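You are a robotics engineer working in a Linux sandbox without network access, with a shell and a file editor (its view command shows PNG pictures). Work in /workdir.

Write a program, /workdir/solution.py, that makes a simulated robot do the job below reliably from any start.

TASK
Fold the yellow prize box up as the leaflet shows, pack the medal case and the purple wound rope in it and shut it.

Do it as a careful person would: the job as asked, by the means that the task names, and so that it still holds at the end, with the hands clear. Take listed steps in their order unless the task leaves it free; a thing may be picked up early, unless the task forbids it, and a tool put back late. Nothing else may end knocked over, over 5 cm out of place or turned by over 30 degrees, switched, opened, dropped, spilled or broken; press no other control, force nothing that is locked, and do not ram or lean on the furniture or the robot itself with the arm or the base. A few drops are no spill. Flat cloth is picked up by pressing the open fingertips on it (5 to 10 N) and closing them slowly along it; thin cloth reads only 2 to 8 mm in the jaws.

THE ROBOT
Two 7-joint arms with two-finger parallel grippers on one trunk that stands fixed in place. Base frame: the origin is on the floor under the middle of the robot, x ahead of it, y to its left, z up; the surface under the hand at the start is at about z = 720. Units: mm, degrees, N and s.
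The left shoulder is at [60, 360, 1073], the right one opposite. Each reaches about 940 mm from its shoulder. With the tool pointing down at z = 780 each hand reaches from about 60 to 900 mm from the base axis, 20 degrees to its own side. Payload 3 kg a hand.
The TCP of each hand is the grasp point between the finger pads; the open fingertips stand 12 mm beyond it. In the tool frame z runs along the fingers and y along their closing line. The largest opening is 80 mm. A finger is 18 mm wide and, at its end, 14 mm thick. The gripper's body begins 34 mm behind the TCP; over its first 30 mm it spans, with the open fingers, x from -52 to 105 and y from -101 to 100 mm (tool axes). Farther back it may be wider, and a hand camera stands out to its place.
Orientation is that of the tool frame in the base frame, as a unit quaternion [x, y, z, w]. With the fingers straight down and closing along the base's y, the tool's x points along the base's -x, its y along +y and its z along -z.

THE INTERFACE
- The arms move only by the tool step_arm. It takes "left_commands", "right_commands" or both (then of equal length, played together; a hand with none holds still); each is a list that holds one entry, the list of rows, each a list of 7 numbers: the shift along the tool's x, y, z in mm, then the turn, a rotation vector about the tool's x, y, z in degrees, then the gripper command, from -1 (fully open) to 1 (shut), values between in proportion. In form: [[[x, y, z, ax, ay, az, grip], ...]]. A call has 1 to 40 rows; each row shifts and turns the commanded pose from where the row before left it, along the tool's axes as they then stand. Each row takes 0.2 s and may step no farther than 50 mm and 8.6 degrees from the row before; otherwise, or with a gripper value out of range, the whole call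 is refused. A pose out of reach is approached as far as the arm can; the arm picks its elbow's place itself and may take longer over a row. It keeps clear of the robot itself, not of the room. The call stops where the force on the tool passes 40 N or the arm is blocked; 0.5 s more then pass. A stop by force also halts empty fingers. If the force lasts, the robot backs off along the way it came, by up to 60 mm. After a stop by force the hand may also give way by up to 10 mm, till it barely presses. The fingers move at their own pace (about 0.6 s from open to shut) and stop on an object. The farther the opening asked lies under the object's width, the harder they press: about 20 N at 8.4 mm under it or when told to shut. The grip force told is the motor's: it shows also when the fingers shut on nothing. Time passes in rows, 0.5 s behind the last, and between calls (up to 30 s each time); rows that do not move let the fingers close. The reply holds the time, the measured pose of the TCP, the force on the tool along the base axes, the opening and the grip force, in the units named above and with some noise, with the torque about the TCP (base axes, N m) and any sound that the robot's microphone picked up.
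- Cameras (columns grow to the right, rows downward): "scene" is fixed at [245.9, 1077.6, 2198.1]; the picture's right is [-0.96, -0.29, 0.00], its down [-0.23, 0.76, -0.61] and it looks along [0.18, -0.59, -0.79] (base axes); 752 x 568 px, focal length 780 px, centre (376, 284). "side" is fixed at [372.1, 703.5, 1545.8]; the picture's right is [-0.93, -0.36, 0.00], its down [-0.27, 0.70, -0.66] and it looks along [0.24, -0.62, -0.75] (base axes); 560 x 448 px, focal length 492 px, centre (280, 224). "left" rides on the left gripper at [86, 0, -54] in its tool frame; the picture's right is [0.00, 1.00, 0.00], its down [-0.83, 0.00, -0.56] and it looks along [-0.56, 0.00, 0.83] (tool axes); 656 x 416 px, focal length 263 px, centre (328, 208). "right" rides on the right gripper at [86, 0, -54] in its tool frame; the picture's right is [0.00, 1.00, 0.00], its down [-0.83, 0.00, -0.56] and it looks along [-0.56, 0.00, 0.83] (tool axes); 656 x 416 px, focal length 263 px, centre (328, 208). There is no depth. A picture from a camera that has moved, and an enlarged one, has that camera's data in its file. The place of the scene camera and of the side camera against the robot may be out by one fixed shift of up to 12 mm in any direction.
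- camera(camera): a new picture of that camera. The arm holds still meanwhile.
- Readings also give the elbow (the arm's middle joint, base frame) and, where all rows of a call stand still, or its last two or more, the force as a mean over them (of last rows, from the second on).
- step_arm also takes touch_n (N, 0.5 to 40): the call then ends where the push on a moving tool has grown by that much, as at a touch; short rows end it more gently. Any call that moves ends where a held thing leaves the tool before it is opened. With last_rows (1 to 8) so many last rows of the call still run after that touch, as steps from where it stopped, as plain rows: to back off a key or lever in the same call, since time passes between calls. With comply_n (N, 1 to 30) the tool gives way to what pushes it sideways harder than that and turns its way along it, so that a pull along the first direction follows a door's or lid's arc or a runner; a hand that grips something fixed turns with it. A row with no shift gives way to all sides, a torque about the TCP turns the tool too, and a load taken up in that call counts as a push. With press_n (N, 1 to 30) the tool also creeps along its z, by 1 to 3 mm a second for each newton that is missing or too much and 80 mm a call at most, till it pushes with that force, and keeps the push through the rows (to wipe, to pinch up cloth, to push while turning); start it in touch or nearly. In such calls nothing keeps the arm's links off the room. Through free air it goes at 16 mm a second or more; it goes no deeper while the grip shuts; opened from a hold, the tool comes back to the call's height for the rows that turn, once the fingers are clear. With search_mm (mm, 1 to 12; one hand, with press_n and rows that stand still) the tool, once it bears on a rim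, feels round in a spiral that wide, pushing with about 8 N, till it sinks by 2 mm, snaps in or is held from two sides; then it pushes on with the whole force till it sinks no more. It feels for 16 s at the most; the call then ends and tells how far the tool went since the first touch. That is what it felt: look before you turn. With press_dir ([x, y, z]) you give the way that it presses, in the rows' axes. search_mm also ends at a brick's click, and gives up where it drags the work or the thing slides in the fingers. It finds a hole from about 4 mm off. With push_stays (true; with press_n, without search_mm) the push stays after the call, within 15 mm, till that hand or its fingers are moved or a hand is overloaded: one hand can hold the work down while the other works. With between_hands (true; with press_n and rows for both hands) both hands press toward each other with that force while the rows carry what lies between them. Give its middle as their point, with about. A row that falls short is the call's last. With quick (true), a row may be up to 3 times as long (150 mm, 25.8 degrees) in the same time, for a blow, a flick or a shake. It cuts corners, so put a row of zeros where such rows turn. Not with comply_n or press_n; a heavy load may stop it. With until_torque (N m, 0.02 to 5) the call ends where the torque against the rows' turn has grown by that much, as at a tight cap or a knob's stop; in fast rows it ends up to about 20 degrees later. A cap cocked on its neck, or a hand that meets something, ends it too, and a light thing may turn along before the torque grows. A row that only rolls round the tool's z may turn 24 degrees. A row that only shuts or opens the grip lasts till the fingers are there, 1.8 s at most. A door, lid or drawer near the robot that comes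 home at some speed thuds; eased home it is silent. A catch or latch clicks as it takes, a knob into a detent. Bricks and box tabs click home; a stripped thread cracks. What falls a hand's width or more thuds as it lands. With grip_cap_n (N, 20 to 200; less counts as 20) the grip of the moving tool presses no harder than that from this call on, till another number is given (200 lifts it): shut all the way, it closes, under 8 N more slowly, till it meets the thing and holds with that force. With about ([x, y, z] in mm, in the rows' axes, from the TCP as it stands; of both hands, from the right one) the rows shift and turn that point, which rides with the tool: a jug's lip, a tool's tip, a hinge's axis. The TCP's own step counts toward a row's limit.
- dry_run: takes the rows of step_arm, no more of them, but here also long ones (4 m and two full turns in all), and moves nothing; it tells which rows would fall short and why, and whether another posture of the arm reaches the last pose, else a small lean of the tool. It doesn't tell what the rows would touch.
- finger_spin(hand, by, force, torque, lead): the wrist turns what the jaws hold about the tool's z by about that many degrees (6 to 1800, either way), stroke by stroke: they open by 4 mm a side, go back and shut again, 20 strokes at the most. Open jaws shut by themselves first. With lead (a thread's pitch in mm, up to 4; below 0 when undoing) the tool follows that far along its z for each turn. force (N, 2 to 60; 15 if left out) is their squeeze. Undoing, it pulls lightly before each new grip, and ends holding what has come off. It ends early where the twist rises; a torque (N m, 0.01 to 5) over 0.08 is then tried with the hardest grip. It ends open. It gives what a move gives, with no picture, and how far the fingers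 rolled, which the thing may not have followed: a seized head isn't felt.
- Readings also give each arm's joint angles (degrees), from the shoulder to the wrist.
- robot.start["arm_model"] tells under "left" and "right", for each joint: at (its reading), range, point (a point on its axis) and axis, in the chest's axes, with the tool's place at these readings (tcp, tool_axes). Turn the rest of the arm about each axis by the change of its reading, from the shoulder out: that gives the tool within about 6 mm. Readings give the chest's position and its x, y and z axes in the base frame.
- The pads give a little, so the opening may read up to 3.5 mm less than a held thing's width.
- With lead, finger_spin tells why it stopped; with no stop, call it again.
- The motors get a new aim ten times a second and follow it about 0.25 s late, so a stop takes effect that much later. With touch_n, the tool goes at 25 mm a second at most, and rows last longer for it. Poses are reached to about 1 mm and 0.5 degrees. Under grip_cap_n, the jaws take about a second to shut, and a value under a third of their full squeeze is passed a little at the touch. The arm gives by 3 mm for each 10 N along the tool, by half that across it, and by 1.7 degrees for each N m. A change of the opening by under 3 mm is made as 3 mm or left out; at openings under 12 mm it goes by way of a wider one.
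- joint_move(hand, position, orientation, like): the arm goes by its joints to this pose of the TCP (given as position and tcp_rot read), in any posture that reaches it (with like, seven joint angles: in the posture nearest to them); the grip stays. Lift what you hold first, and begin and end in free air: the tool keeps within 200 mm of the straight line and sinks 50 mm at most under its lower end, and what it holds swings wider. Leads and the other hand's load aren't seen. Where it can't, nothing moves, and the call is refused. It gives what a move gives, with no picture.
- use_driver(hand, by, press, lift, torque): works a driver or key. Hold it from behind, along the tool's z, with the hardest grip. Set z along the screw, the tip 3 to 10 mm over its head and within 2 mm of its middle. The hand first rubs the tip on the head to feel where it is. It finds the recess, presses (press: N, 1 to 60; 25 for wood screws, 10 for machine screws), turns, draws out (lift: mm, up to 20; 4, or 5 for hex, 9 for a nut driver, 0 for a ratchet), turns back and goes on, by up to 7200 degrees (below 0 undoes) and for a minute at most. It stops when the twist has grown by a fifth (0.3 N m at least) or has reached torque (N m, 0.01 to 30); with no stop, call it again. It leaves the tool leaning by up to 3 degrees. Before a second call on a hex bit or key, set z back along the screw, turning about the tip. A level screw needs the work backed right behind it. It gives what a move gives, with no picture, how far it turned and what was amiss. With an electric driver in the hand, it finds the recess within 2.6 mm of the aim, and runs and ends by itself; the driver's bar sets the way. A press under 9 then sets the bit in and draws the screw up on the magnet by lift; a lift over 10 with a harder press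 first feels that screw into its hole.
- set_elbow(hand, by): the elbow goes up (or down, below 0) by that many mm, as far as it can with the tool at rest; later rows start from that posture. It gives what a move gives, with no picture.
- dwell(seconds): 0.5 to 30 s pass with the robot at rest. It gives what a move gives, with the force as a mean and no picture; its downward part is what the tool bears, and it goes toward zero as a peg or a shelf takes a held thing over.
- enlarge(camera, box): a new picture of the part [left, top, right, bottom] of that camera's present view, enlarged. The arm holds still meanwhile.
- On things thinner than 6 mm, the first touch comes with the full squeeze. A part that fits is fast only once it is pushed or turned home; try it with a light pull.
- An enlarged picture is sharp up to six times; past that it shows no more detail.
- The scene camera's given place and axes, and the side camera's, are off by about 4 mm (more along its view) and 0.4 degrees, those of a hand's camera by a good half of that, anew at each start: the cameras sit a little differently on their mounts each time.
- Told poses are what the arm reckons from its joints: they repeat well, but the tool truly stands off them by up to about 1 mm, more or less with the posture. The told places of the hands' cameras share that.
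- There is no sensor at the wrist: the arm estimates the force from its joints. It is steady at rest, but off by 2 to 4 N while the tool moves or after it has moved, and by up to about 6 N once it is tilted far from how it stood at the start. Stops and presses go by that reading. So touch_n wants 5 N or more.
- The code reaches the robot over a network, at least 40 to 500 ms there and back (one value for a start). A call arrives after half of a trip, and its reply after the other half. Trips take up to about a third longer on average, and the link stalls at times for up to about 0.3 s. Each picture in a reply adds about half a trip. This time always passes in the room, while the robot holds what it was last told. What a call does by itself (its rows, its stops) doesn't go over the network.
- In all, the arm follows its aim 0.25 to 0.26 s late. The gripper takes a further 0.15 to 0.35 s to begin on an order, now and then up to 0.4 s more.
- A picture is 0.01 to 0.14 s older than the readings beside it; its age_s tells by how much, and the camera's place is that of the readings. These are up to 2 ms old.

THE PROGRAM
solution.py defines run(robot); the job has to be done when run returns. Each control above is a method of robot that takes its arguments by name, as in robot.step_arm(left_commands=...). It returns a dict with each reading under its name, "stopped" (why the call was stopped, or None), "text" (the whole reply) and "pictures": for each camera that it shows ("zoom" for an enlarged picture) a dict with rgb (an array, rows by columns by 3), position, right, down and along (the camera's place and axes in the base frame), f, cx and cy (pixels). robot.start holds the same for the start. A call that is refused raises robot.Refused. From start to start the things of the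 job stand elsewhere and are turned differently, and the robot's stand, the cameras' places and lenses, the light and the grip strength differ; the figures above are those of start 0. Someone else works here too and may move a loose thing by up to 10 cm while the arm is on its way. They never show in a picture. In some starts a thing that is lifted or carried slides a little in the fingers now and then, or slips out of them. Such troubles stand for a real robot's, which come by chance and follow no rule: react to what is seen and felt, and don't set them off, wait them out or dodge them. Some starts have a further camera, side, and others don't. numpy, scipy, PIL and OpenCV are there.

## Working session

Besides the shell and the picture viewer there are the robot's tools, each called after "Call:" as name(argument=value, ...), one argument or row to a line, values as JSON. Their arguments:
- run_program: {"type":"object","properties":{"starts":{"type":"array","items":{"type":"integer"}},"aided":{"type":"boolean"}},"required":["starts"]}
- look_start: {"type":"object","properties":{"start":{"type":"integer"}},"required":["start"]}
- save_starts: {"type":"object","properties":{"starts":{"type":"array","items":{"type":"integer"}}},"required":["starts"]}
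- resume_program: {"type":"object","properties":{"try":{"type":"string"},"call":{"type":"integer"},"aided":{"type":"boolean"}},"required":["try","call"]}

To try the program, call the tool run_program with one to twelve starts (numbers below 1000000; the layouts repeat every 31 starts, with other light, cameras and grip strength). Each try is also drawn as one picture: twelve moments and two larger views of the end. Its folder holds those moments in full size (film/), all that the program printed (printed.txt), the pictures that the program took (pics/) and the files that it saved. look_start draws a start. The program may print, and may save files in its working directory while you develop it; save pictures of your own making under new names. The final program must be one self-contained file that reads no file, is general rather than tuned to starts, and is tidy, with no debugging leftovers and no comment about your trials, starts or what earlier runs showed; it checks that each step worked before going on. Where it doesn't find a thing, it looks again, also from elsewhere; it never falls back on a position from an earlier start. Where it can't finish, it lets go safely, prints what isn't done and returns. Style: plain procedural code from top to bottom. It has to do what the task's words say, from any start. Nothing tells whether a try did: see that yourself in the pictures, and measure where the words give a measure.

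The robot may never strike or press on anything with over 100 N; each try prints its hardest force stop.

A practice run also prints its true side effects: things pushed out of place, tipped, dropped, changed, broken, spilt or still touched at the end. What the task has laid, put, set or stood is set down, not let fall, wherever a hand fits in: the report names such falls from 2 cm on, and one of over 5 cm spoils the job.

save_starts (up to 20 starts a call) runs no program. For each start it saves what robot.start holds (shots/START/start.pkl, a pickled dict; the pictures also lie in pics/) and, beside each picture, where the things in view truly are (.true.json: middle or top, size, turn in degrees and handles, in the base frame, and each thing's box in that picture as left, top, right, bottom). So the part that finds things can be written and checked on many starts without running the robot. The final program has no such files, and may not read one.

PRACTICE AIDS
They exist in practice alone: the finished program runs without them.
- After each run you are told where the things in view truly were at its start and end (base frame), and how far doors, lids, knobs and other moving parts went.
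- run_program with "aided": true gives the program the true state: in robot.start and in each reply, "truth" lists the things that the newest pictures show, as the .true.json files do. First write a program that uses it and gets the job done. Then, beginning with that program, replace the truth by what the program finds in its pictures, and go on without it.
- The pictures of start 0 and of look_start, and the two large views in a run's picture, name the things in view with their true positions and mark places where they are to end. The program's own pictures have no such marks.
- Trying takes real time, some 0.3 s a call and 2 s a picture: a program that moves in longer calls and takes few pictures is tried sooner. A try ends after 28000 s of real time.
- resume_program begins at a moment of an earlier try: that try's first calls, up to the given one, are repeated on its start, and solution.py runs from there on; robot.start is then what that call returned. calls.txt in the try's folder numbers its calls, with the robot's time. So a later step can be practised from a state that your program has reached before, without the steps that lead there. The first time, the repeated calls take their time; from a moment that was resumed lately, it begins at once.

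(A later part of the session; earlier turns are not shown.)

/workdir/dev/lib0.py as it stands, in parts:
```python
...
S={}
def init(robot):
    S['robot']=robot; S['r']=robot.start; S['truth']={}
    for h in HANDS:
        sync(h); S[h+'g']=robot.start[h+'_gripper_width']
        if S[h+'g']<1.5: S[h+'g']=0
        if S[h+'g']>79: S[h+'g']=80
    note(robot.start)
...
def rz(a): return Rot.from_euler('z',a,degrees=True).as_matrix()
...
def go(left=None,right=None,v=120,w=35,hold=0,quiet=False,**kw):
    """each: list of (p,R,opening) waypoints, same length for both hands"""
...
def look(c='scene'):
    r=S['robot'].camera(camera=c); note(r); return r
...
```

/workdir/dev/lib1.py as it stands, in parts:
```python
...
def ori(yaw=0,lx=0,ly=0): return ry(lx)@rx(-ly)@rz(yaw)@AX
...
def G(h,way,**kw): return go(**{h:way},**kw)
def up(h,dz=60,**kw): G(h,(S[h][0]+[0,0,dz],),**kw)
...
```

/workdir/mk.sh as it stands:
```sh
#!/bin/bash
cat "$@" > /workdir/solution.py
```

View /workdir/pics/leaf.png

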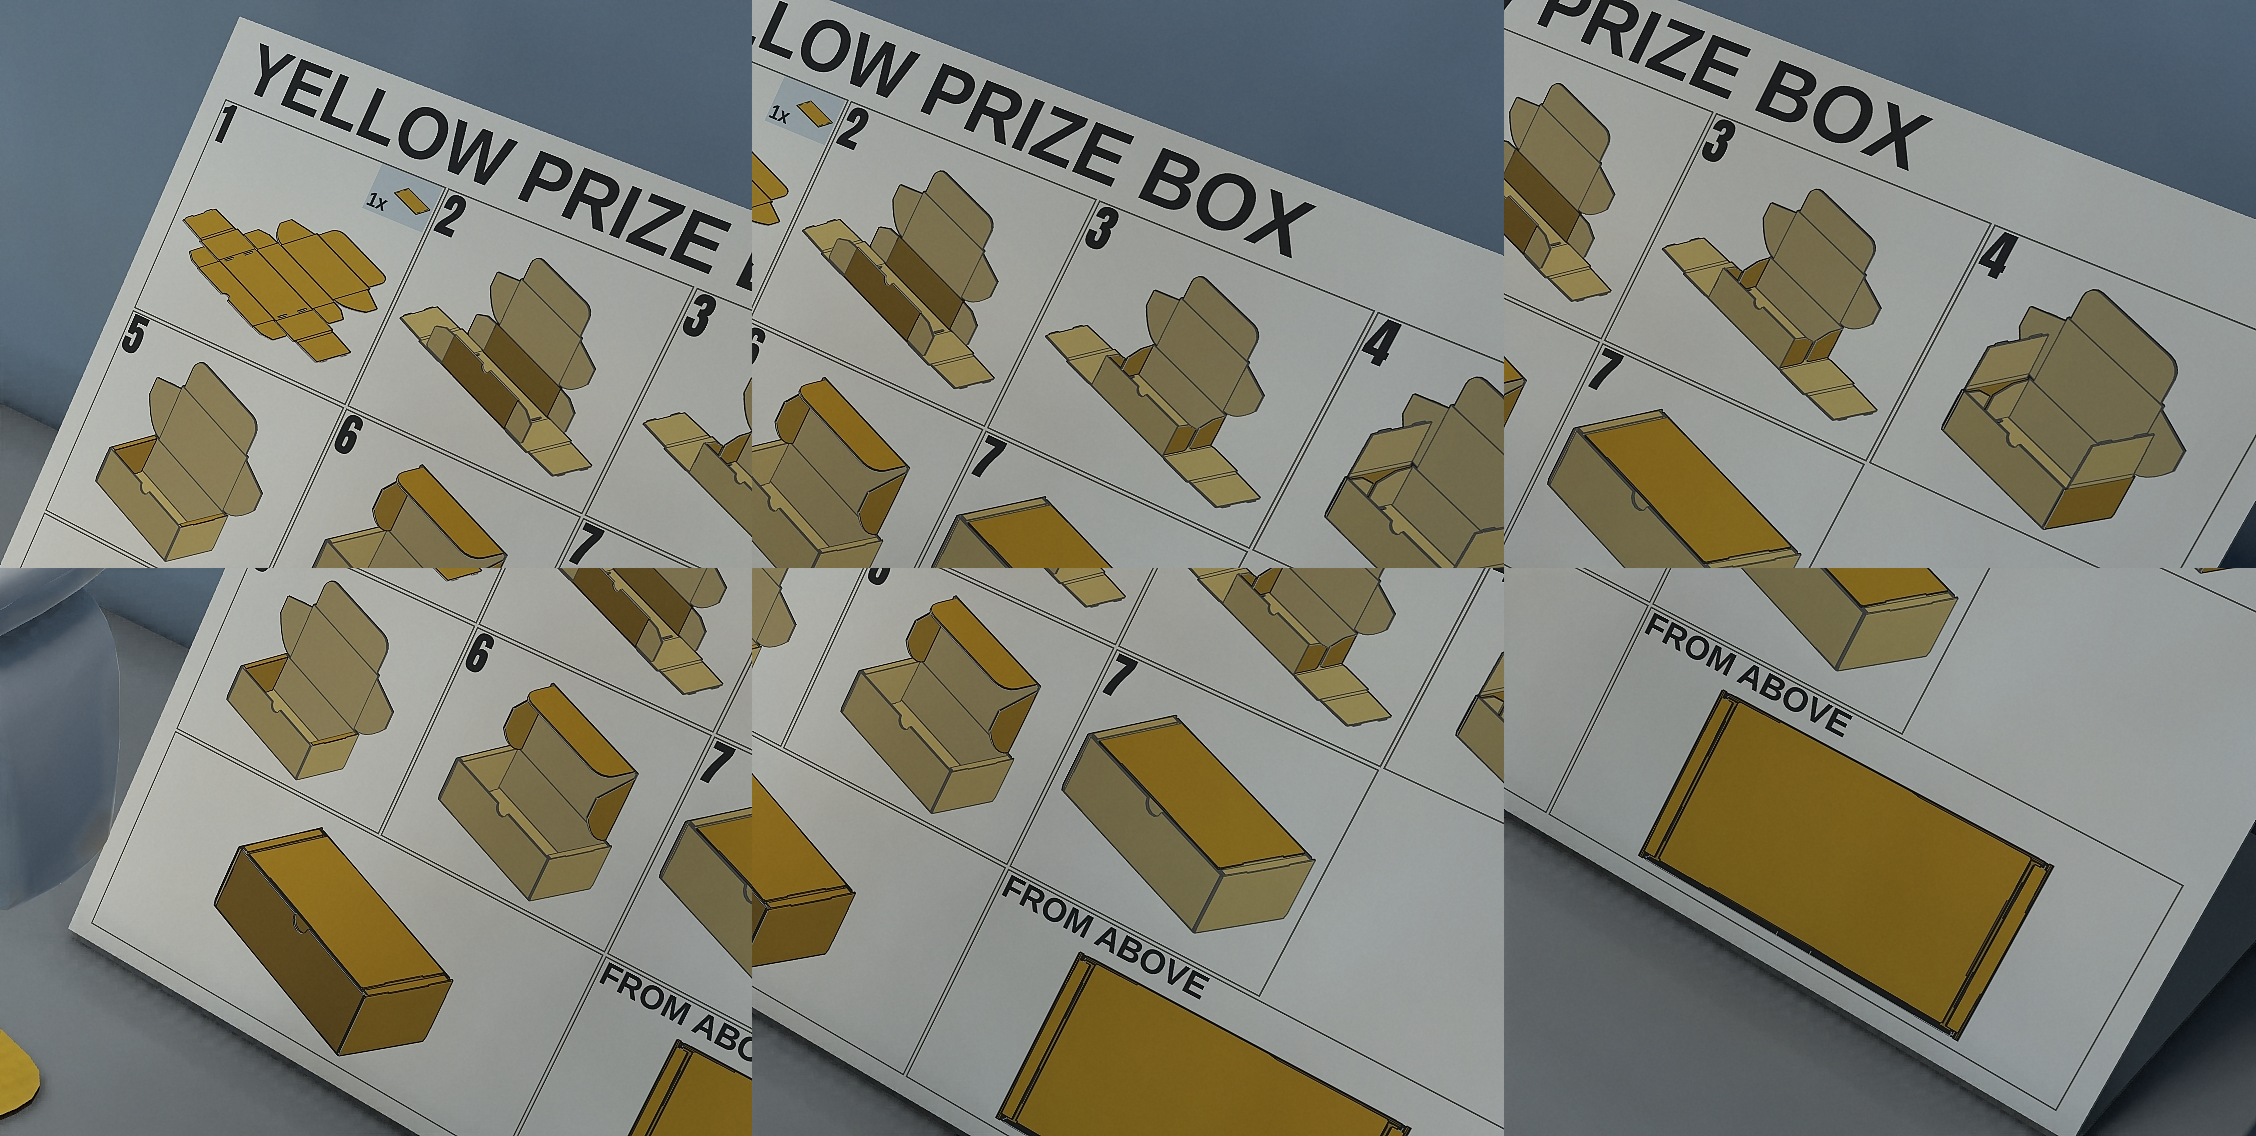

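View /workdir/pics/t0.png

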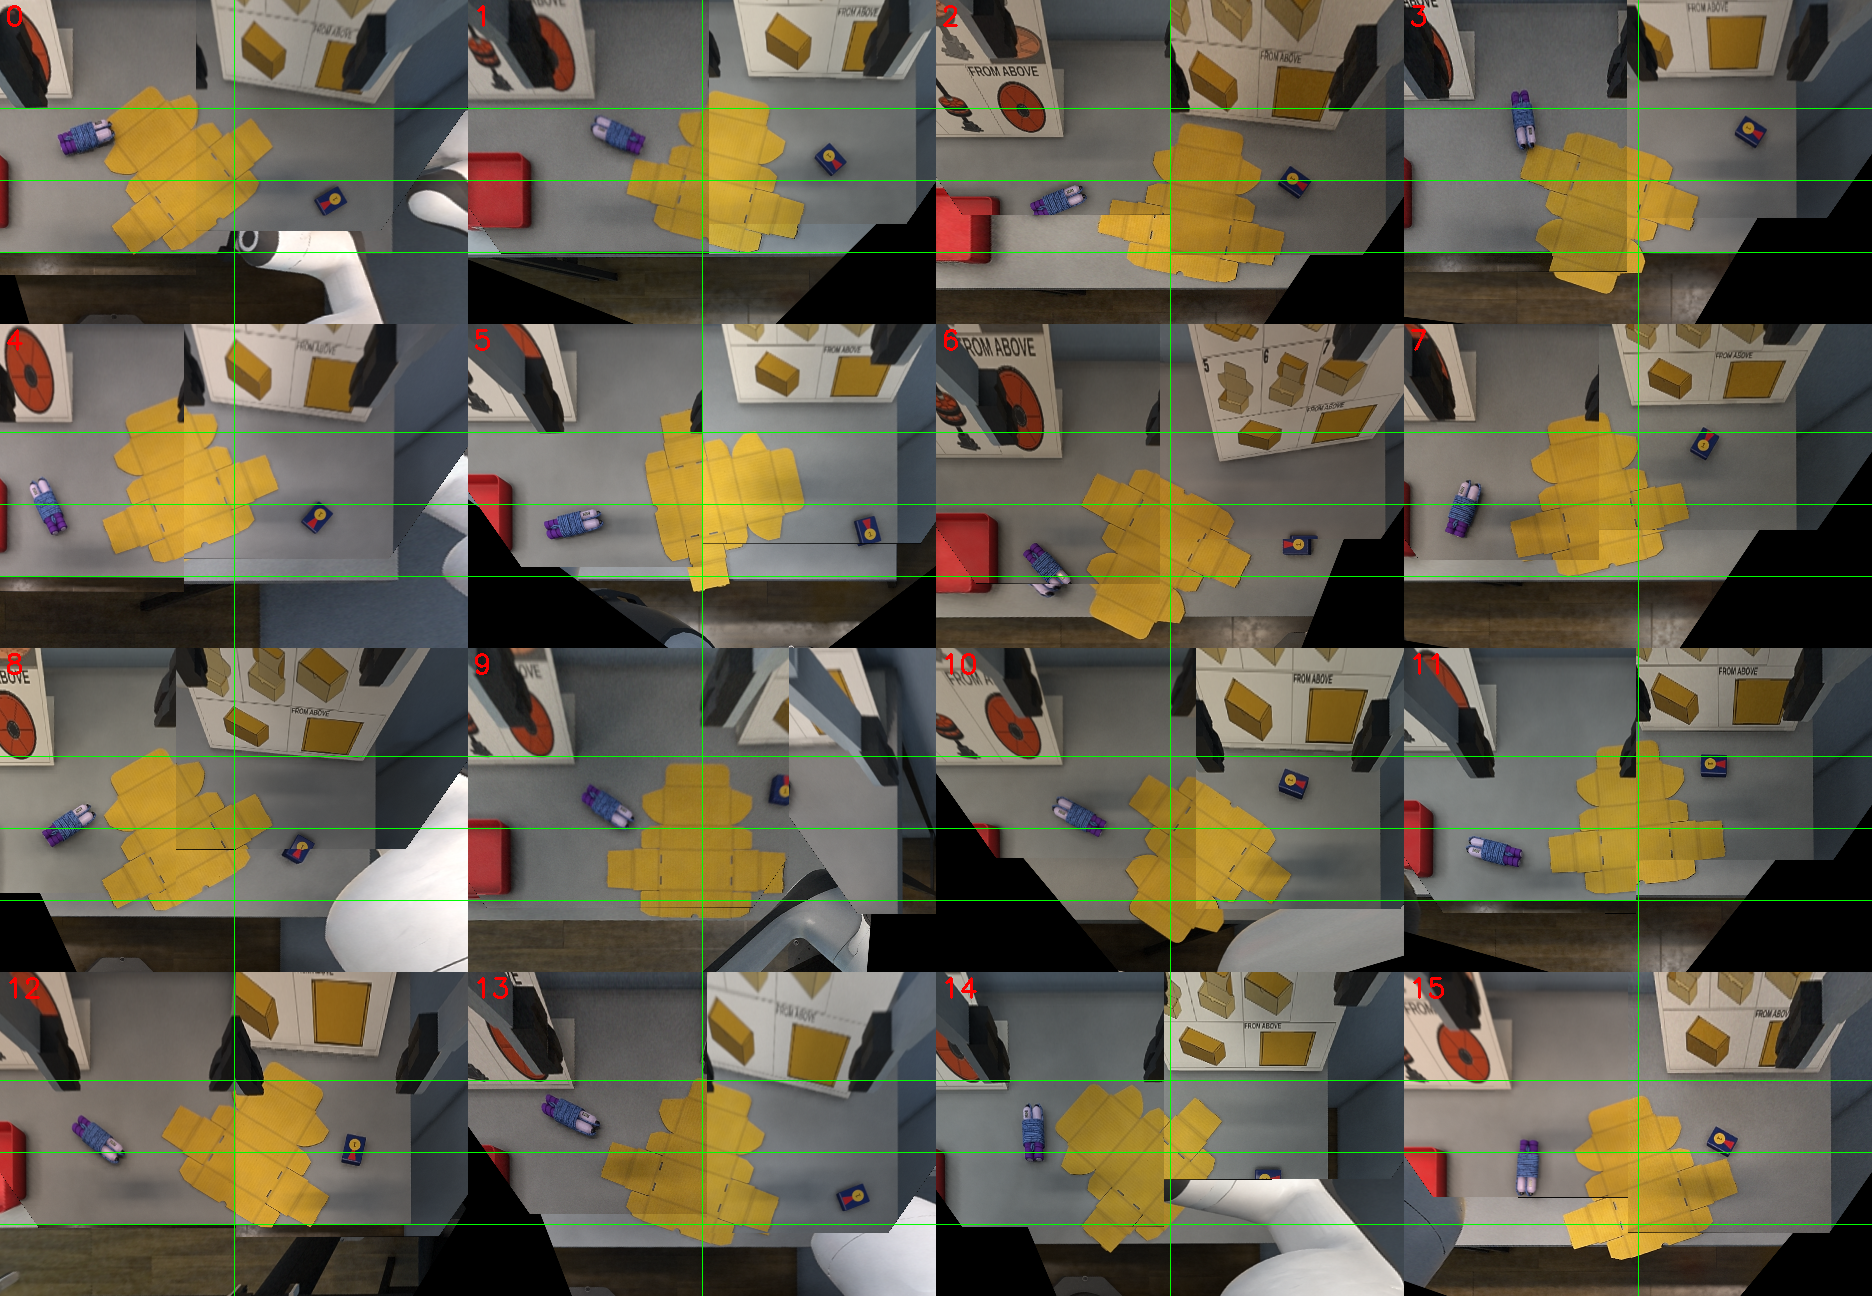

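View /workdir/pics/t1.png

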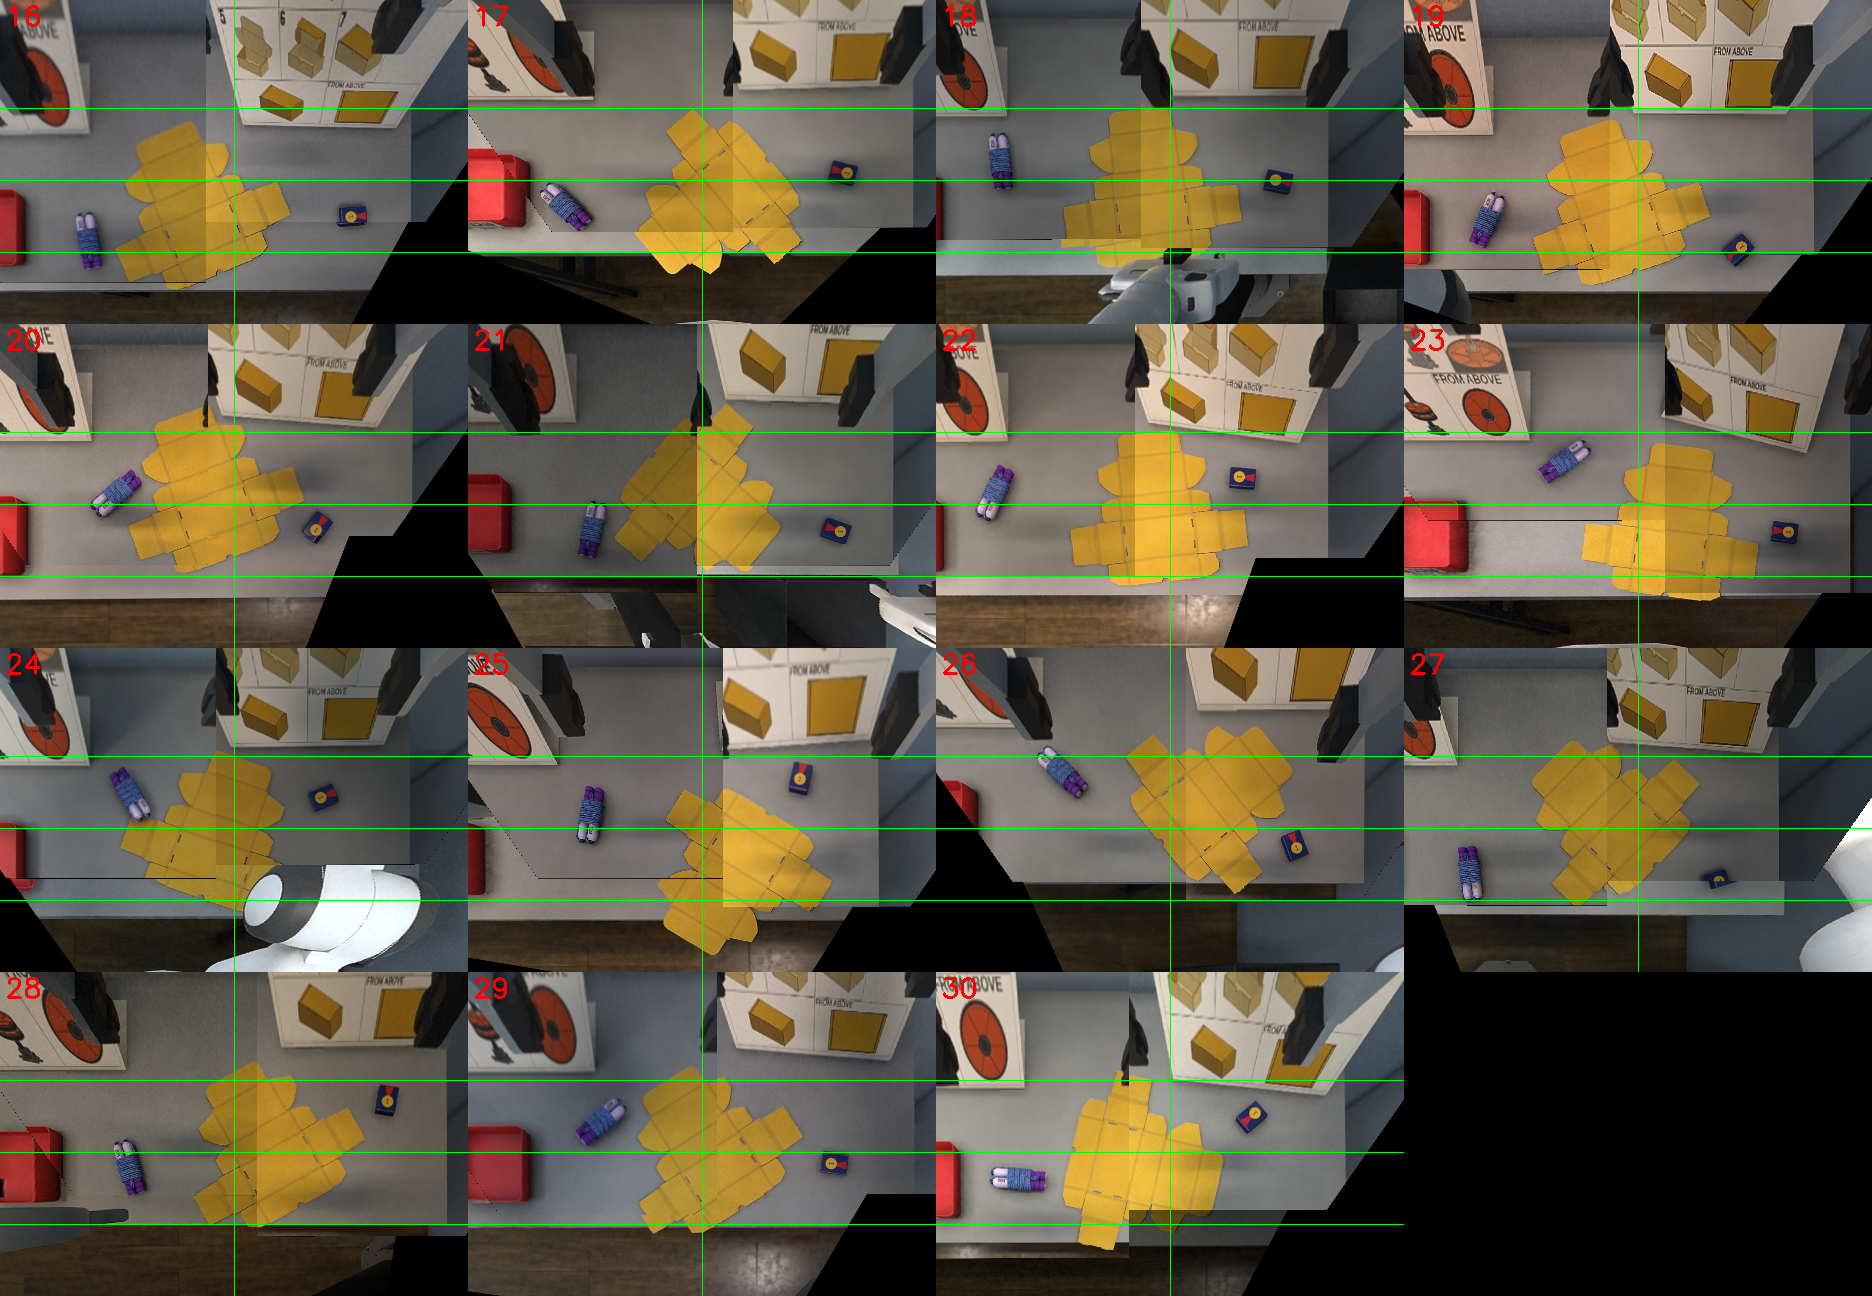

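View /workdir/pics/rect.png

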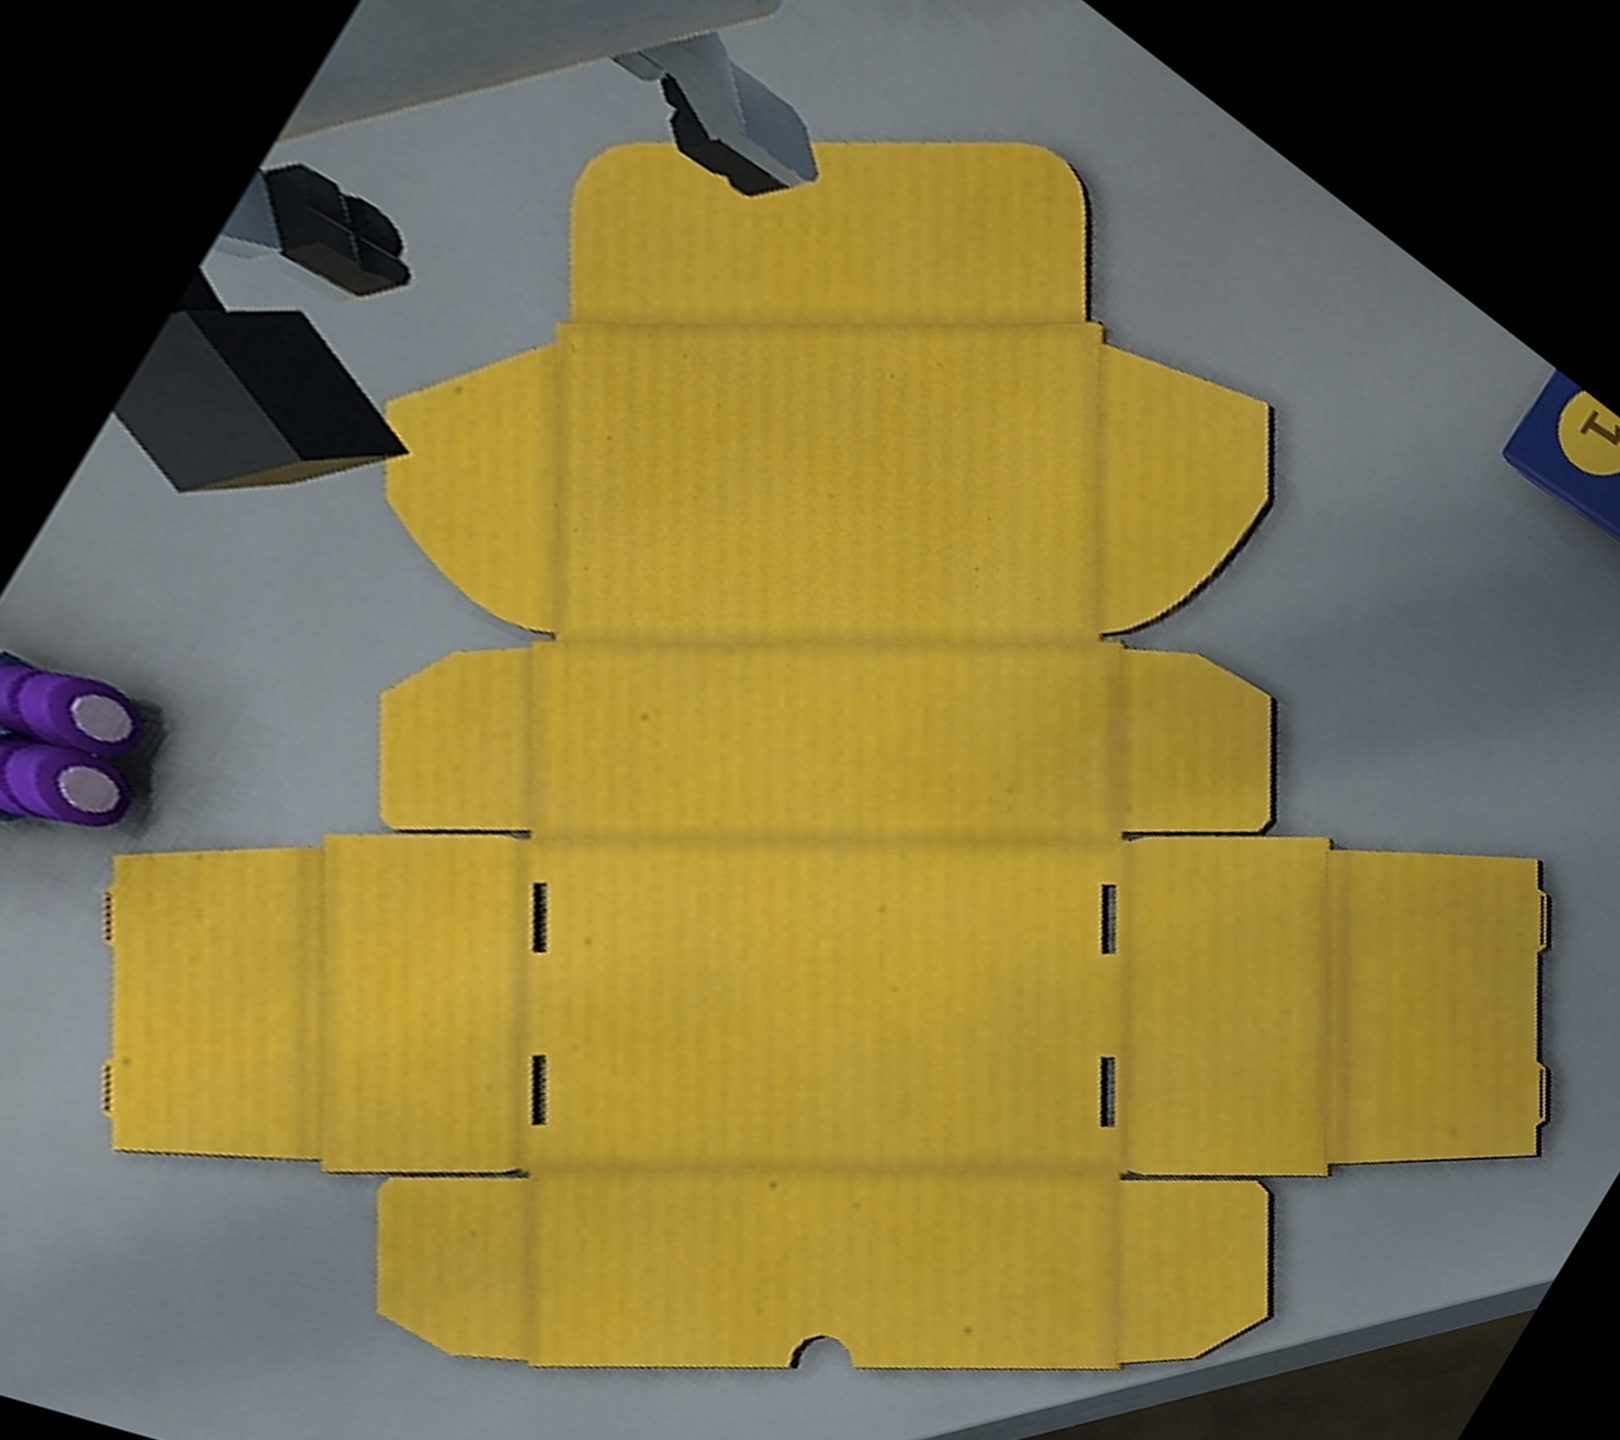

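View /workdir/pics/hand.png

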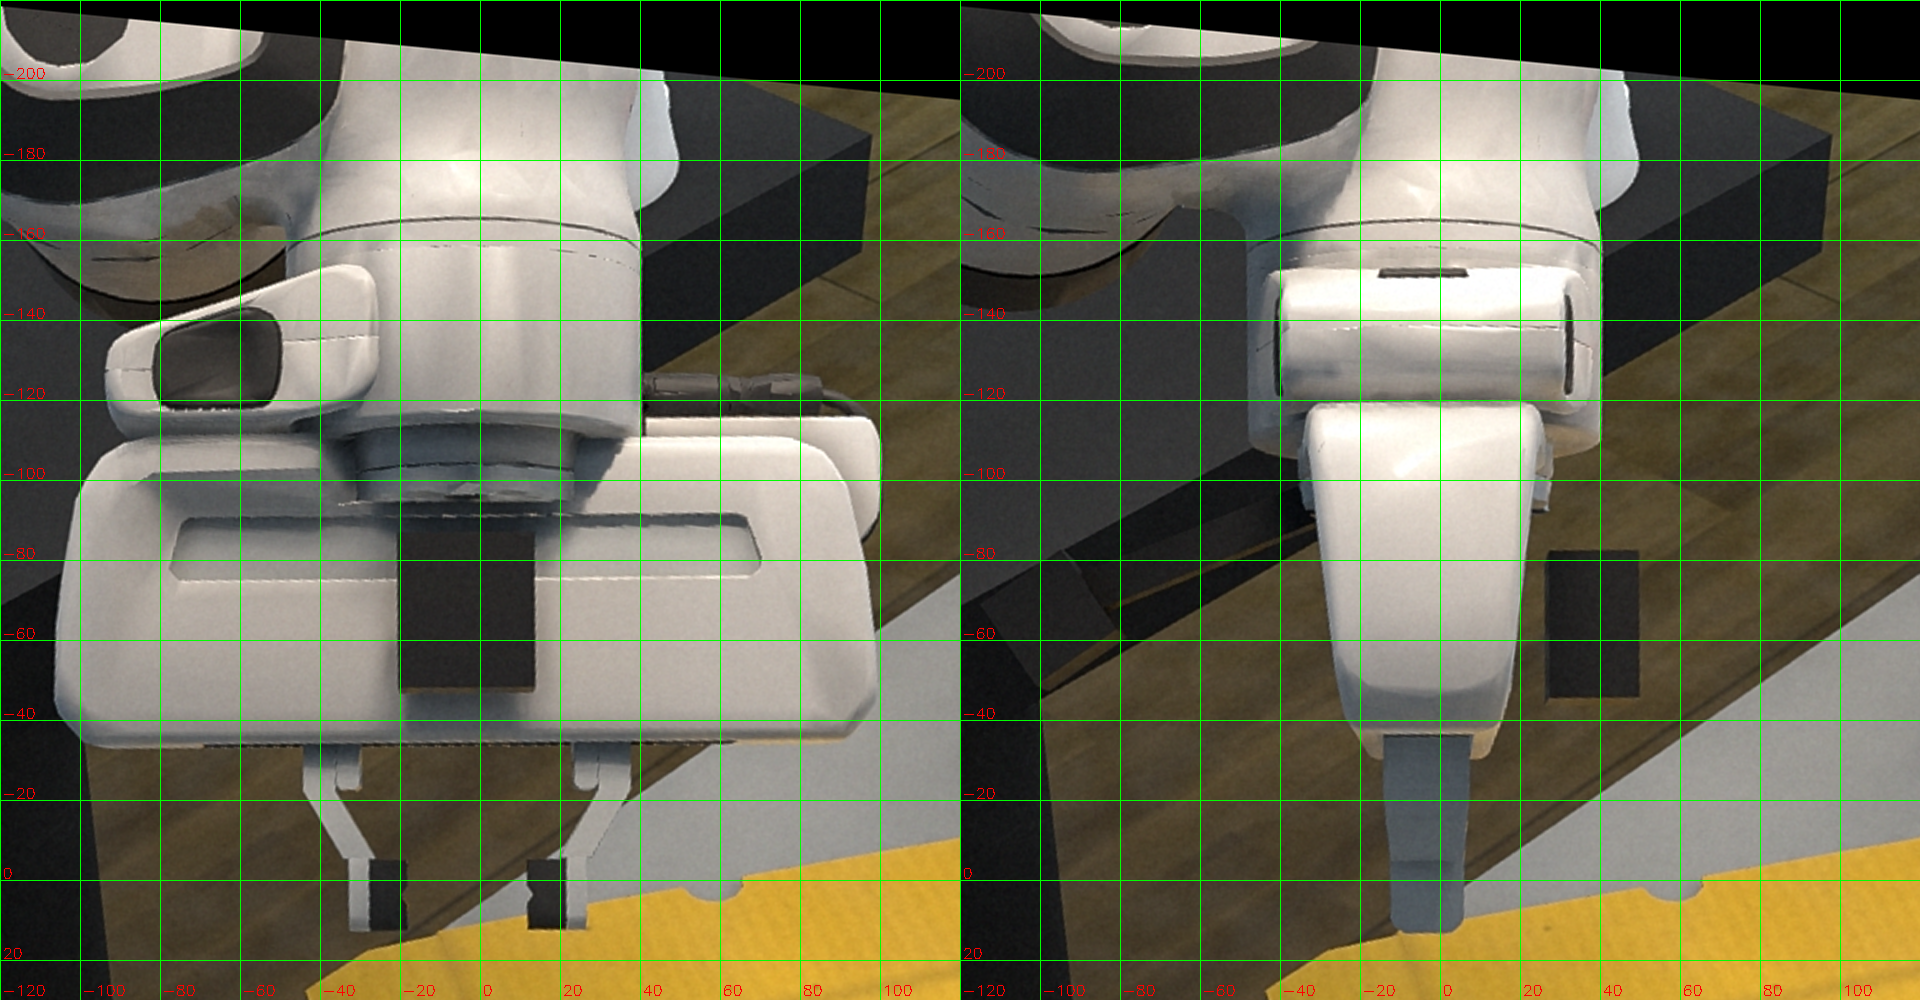

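```bash
cd /workdir && ls shots/18 shots/18/pics && python3 -c "
import json,glob
for f in sorted(glob.glob('shots/18/pics/*scene*.true.json')):
    d=json.load(open(f))
    for x in (d if isinstance(d,list) else d.get('things',d)): print(json.dumps(x))
"; ls runs/010_start18; cat runs/010_start18/calls.txt | cut -c1-150 | head -12
```

```text
shots/18:
pics
start.pkl

shots/18/pics:
000_left.json
000_left.png
000_left.true.json
000_right.json
000_right.png
000_right.true.json
000_scene.json
000_scene.png
000_scene.true.json
000_side.json
000_side.png
000_side.true.json
{"name": "yellow prize box", "centre": [506.0, 49.0, 721.0], "size": [206.0, 111.0, 3.0], "yaw": -82.0, "tilt": 0, "foot_top_z": [720.0, 723.0], "box": [350, 232, 435, 317]}
{"name": "medal case", "centre": [592.0, -296.0, 728.0], "size": [52.0, 70.0, 17.0], "yaw": 169.0, "tilt": 0, "foot_top_z": [720.0, 737.0], "box": [305, 392, 351, 438]}
{"name": "yellow prize box inside", "top": [510.0, 50.0, 723.0], "size": [162.0, 84.0], "yaw": -82.0}
{"name": "purple wound rope", "centre": [644.0, 465.0, 736.0], "size": [57.0, 144.0, 33.0], "yaw": -83.0, "tilt": 0, "foot_top_z": [720.0, 753.0], "box": [500, 168, 560, 200]}
{"name": "yellow prize box right inner wall", "centre": [534.0, -159.0, 721.0], "handles": [[537.0, -184.0, 721.0]], "moves": "turns", "axis": [-0.99, -0.13, 0.0], "pivot": [529.0, -126.0, 721.0], "now": 0.0, "shut_open": [90.0, 0.0], "box": [319, 323, 378, 369]}
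{"name": "yellow prize box right wall top", "centre": [529.0, -123.0, 721.0], "moves": "turns", "axis": [-0.99, -0.13, 0.0], "pivot": [529.0, -119.0, 721.0], "now": 0.0, "shut_open": [90.0, 0.0], "box": [334, 320, 379, 343]}
{"name": "yellow prize box right outer wall", "centre": [524.0, -86.0, 721.0], "moves": "turns", "axis": [-0.99, -0.13, 0.0], "pivot": [520.0, -53.0, 721.0], "now": -0.0, "shut_open": [90.0, 0.0], "box": [334, 296, 395, 342]}
{"name": "yellow prize box right front ear", "centre": [436.0, -86.0, 721.0], "handles": [[442.0, -104.0, 721.0]], "moves": "turns", "axis": [-0.99, -0.13, 0.0], "pivot": [430.0, -61.0, 721.0], "now": -0.0, "shut_open": [90.0, 0.0], "box": [319, 283, 349, 312]}
{"name": "yellow prize box right back ear", "centre": [609.0, -63.0, 721.0], "handles": [[608.0, -82.0, 721.0]], "moves": "turns", "axis": [-0.99, -0.13, 0.0], "pivot": [608.0, -38.0, 721.0], "now": 0.0, "shut_open": [90.0, 0.0], "box": [387, 316, 423, 344]}
{"name": "yellow prize box left inner wall", "centre": [479.0, 258.0, 721.0], "handles": [[476.0, 283.0, 721.0]], "moves": "turns", "axis": [0.99, 0.13, 0.0], "pivot": [483.0, 225.0, 721.0], "now": 0.0, "shut_open": [90.0, 0.0], "box": [407, 195, 455, 227]}
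{"name": "yellow prize box left wall top", "centre": [484.0, 222.0, 721.0], "moves": "turns", "axis": [0.99, 0.13, 0.0], "pivot": [484.0, 218.0, 721.0], "now": 0.0, "shut_open": [90.0, 0.0], "box": [406, 212, 446, 228]}
{"name": "yellow prize box right lid wing", "centre": [696.0, -43.0, 721.0], "handles": [[710.0, -67.0, 721.0]], "moves": "turns", "axis": [-0.99, -0.13, 0.0], "pivot": [692.0, -19.0, 721.0], "now": 0.0, "shut_open": [90.0, 0.0], "box": [426, 326, 471, 365]}
{"name": "yellow prize box left back ear", "centre": [577.0, 184.0, 721.0], "handles": [[571.0, 202.0, 721.0]], "moves": "turns", "axis": [0.99, 0.13, 0.0], "pivot": [582.0, 160.0, 721.0], "now": 0.0, "shut_open": [90.0, 0.0], "box": [436, 235, 463, 260]}
{"name": "yellow prize box left outer wall", "centre": [488.0, 185.0, 721.0], "moves": "turns", "axis": [0.99, 0.13, 0.0], "pivot": [493.0, 152.0, 721.0], "now": -0.0, "shut_open": [90.0, 0.0], "box": [392, 213, 446, 249]}
{"name": "yellow prize box front wall", "centre": [418.0, 38.0, 721.0], "moves": "turns", "axis": [-0.13, 0.99, 0.0], "pivot": [451.0, 42.0, 721.0], "now": 0.0, "shut_open": [90.0, 0.0], "box": [325, 223, 392, 295]}
{"name": "yellow prize box left lid wing", "centre": [666.0, 188.0, 721.0], "handles": [[673.0, 215.0, 721.0]], "moves": "turns", "axis": [0.99, 0.13, 0.0], "pivot": [668.0, 163.0, 721.0], "now": 0.0, "shut_open": [90.0, 0.0], "box": [461, 253, 501, 279]}
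calls.txt
film
film.png
pics
printed.txt
solution.py
1 1.9 s step_arm
2 6.5 s step_arm
3 8.1 s step_arm
4 10.2 s step_arm
5 12.4 s step_arm
6 13.9 s step_arm
7 14.0 s camera
8 14.2 s camera
9 18.4 s step_arm
10 19.5 s step_arm
11 21.6 s step_arm
12 25.6 s step_arm
```

```bash
cd /workdir && cat > dev/model.py <<'EOF'
def _panels():
    P={'base':(None,(0,0),(0,1),[(-103.2,-55.5),(103.2,-55.5),(103.2,55.5),(-103.2,55.5)]),
       'front':('base',(0,-55.5),(0,-1),[(-100,-55.5),(-100,-122.3),(100,-122.3),(100,-55.5)]),
       'back':('base',(0,55.5),(0,1),[(-100,55.5),(100,55.5),(100,122.5),(-100,122.5)]),
       'lid':('back',(0,122.5),(0,1),[(-92,122.5),(92,122.5),(92,230.2),(-92,230.2)]),
       'tuck':('lid',(0,230.2),(0,1),[(-86.5,230.2),(86.5,230.2),(86.5,271),(81,285),(66.5,291),(-66.5,291),(-81,285),(-86.5,271)])}
    for s,n in((1,'R'),(-1,'L')):
        m=lambda pts,t=1:[(s*x,t*y) for x,y in pts]
        ear=[(100,59),(145,59),(150,64),(150,106),(126,119),(100,120)]
        P['fear'+n]=('front',(s*100,0),(s,0),m(ear,-1))
        P['bear'+n]=('back',(s*100,0),(s,0),m(ear))
        P['outer'+n]=('base',(s*103.2,0),(s,0),m([(103.2,-55.5),(113,-57),(170.3,-57),(170.3,57),(113,57),(103.2,55.5)]))
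        P['top'+n]=('outer'+n,(s*170.3,0),(s,0),m([(170.3,-53),(177.1,-53),(177.1,53),(170.3,53)]))
        P['inner'+n]=('top'+n,(s*177.1,0),(s,0),m([(177.1,-53),(240.5,-50),(240.5,50),(177.1,53)]))
        P['wing'+n]=('lid',(s*92,0),(s,0),m([(92,125),(100,125.5),(110,128.5),(126,139),(140,155),(149,170),(149,203),(92,222)]))
    return P
PANELS=_panels()
TN={'front wall':'front','back wall':'back','lid':'lid','tuck flap':'tuck'}
for _s,_n in(('right','R'),('left','L')):
    for _a,_b in(('front ear','fear'),('back ear','bear'),('outer wall','outer'),('wall top','top'),('inner wall','inner'),('lid wing','wing')): TN[_s+' '+_a]=_b+_n
def place(name,A):
    """rotation and shift that take a panel's flat points to the folded ones (box frame)"""
    par,h,u,_=PANELS[name]
    if par is None: return np.eye(3),np.zeros(3)
    R0,t0=place(par,A)
    h=np.array([*h,1.4]); R=Rot.from_rotvec(np.radians(A.get(name,0))*np.array([u[1],-u[0],0.])).as_matrix()
    return R0@R,R0@(h-R@h)+t0
def on(name,A,x,y,z=1.4):
    R,t=place(name,A); return R@np.array([x,y,z],float)+t
EOF
cat > tfit.py <<'EOF'
import json,glob,numpy as np
from collections import defaultdict
D=defaultdict(list)
for s in range(31):
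    T={}
    for f in glob.glob(f'shots/{s}/pics/*.true.json'):
        d=json.load(open(f))
        for x in (d if isinstance(d,list) else d.get('things',d)): T[x['name'].replace('yellow prize box ','')]=x
    b=T['yellow prize box']; c=np.array(b['centre'][:2]); a=np.radians(b['yaw'])
    if 'right inner wall' in T and 'left inner wall' in T:
        v=np.array(T['right inner wall']['centre'][:2])-T['left inner wall']['centre'][:2]; a=np.arctan2(v[1],v[0])
    R=np.array([[np.cos(a),np.sin(a)],[-np.sin(a),np.cos(a)]])
    for k,x in T.items():
        if 'now' in x: D[k].append([*R@(x['centre'][:2]-c),*R@(x['pivot'][:2]-c)])
for k in sorted(D): print(k,len(D[k]),np.mean(D[k],0).round(2),np.std(D[k],0).round(1))
EOF
python3 tfit.py
```

```text
back wall 21 [-0.09 89.26 -0.19 55.6 ] [0.4 0.4 0.5 0.4]
front wall 21 [  0.11 -88.67  -0.13 -55.42] [0.5 0.4 0.4 0.4]
left back ear 24 [-124.65   87.62 -100.13   89.85] [0.4 0.3 0.4 0.3]
left front ear 24 [-124.7   -87.56  -99.9   -89.7 ] [0.5 0.3 0.5 0.4]
left inner wall 25 [-2.1024e+02  5.0000e-02 -1.7720e+02  1.0000e-02] [0.5 0.3 0.4 0.4]
left lid wing 16 [-117.06  176.33  -92.1   174.77] [0.4 0.5 0.5 0.5]
left outer wall 27 [-1.3709e+02 -4.0000e-02 -1.0335e+02  2.0000e-02] [0.5 0.5 0.4 0.5]
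left wall top 27 [-1.7394e+02 -5.0000e-02 -1.7045e+02 -6.0000e-02] [0.4 0.5 0.4 0.5]
lid 16 [-1.6000e-01  1.7652e+02 -8.0000e-02  1.2248e+02] [0.5 0.4 0.5 0.4]
right back ear 26 [124.49  87.77  99.85  89.77] [0.4 0.5 0.4 0.3]
right front ear 23 [124.58 -87.57  99.89 -89.63] [0.5 0.5 0.5 0.4]
right inner wall 29 [ 2.0996e+02  3.0000e-02  1.7698e+02 -1.0000e-02] [0.4 0.5 0.5 0.6]
right lid wing 19 [116.58 176.4   91.94 174.78] [0.7 0.4 0.6 0.5]
right outer wall 29 [1.3688e+02 8.0000e-02 1.0317e+02 1.6000e-01] [0.4 0.5 0.4 0.5]
right wall top 29 [1.7373e+02 1.2000e-01 1.7016e+02 1.9000e-01] [0.4 0.6 0.5 0.5]
tuck flap 8 [-4.0000e-02  2.6023e+02 -7.0000e-02  2.3020e+02] [0.8 0.5 0.8 0.4]
```

```bash
cd /workdir && cat > dev/lib2.py <<'EOF'
CEN={'front':(0,-88.7),'back':(0,89.2),'lid':(0,176.5),'tuck':(0,260.2),'base':(0,0)}
for _s,_n in((1,'R'),(-1,'L')):
    CEN.update({'fear'+_n:(_s*124.6,-87.6),'bear'+_n:(_s*124.6,87.7),'outer'+_n:(_s*137,0),'top'+_n:(_s*173.8,0),'inner'+_n:(_s*210.1,0),'wing'+_n:(_s*116.8,176.4)})
def state(cams=('scene','side'),say=True,tag=''):
    old=S.get('A',{}); S['truth']={}
    for c in cams: look(c)
    T=S['truth']; new={TN[k]:v['now'] for k,v in T.items() if k in TN}
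    A=S['A']={**old,**new}
    src=[];dst=[]
    if 'yellow prize box' in T: src.append([0,0]);dst.append(T['yellow prize box']['centre'][:2])
    for k,v in T.items():
        if k in TN:
            n=TN[k]; q=n; ok=True
            while q!='base': ok&=q in new; q=PANELS[q][0]
            if ok or all(abs(a)<1 for a in A.values()): src.append(on(n,A,*CEN[n])[:2]);dst.append(v['centre'][:2])
    src=np.array(src,float);dst=np.array(dst,float)
    if len(src)>=4:
        a=src-src.mean(0);b=dst-dst.mean(0)
        yaw=np.degrees(np.arctan2((a[:,0]*b[:,1]-a[:,1]*b[:,0]).sum(),(a*b).sum()))
        S['B']=rz(yaw); S['c']=np.array([*(dst.mean(0)-S['B'][:2,:2]@src.mean(0)),720]); S['yaw']=yaw
    else: print('few',len(src))
    b=T.get('yellow prize box',{})
    if say: print(f" [{tag}] t={S['r']['time_s']:.0f} box",S['c'][:2],f"{S['yaw']:.1f} tilt",b.get('tilt'),' '.join(f"{k}{'' if k in new else '?'}={v:.0f}" for k,v in sorted(A.items()) if abs(v)>0.5))
    return A
EOF
cat > dev/e7.py <<'EOF'
def drag(h,g,f,d,da,v,O=None):
    O=ori(0) if O is None else O
    G(h,[P(0,20,25,O,g),P(0,20,8,O,g)],quiet=True,hold=3)
    G(h,(None,),press_n=f,hold=10,press_dir=list(map(float,S[h][1].T@[0,0,-1.])))
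    c=S['c'].copy();y=S['yaw'];p,R=S[h]
    G(h,(p+[d[0],d[1],0],rz(da)@R),v=v,w=v/3,press_n=f,press_dir=list(map(float,S[h][1].T@[0,0,-1.])))
    up(h,25,quiet=True); state(('scene',),say=False)
    print('>>> g',g,'f',f,'v',v,'asked',d,da,'got',S['c'][:2]-c[:2],round(S['yaw']-y,1))
def run(robot):
    init(robot)
    go(right=(np.array([450,-300,950.]),),quiet=True)
    state()
    G('left',P(0,20,60,ori(0),80),quiet=True)
    drag('left',80,8,(0,40),0,15)
    drag('left',0,8,(0,-40),0,60)
    drag('left',80,20,(0,40),0,60)
    drag('left',80,4,(0,-40),0,60)
    drag('left',80,15,(0,0),-15,40)
    drag('left',0,8,(0,30),0,60,ori(0,0,20))
    drag('left',0,8,(0,-30),0,60,ori(0,10,0))
EOF
./mk.sh dev/lib0.py dev/lib1.py dev/model.py dev/lib2.py dev/e7.py
```

```text
(no output)
```

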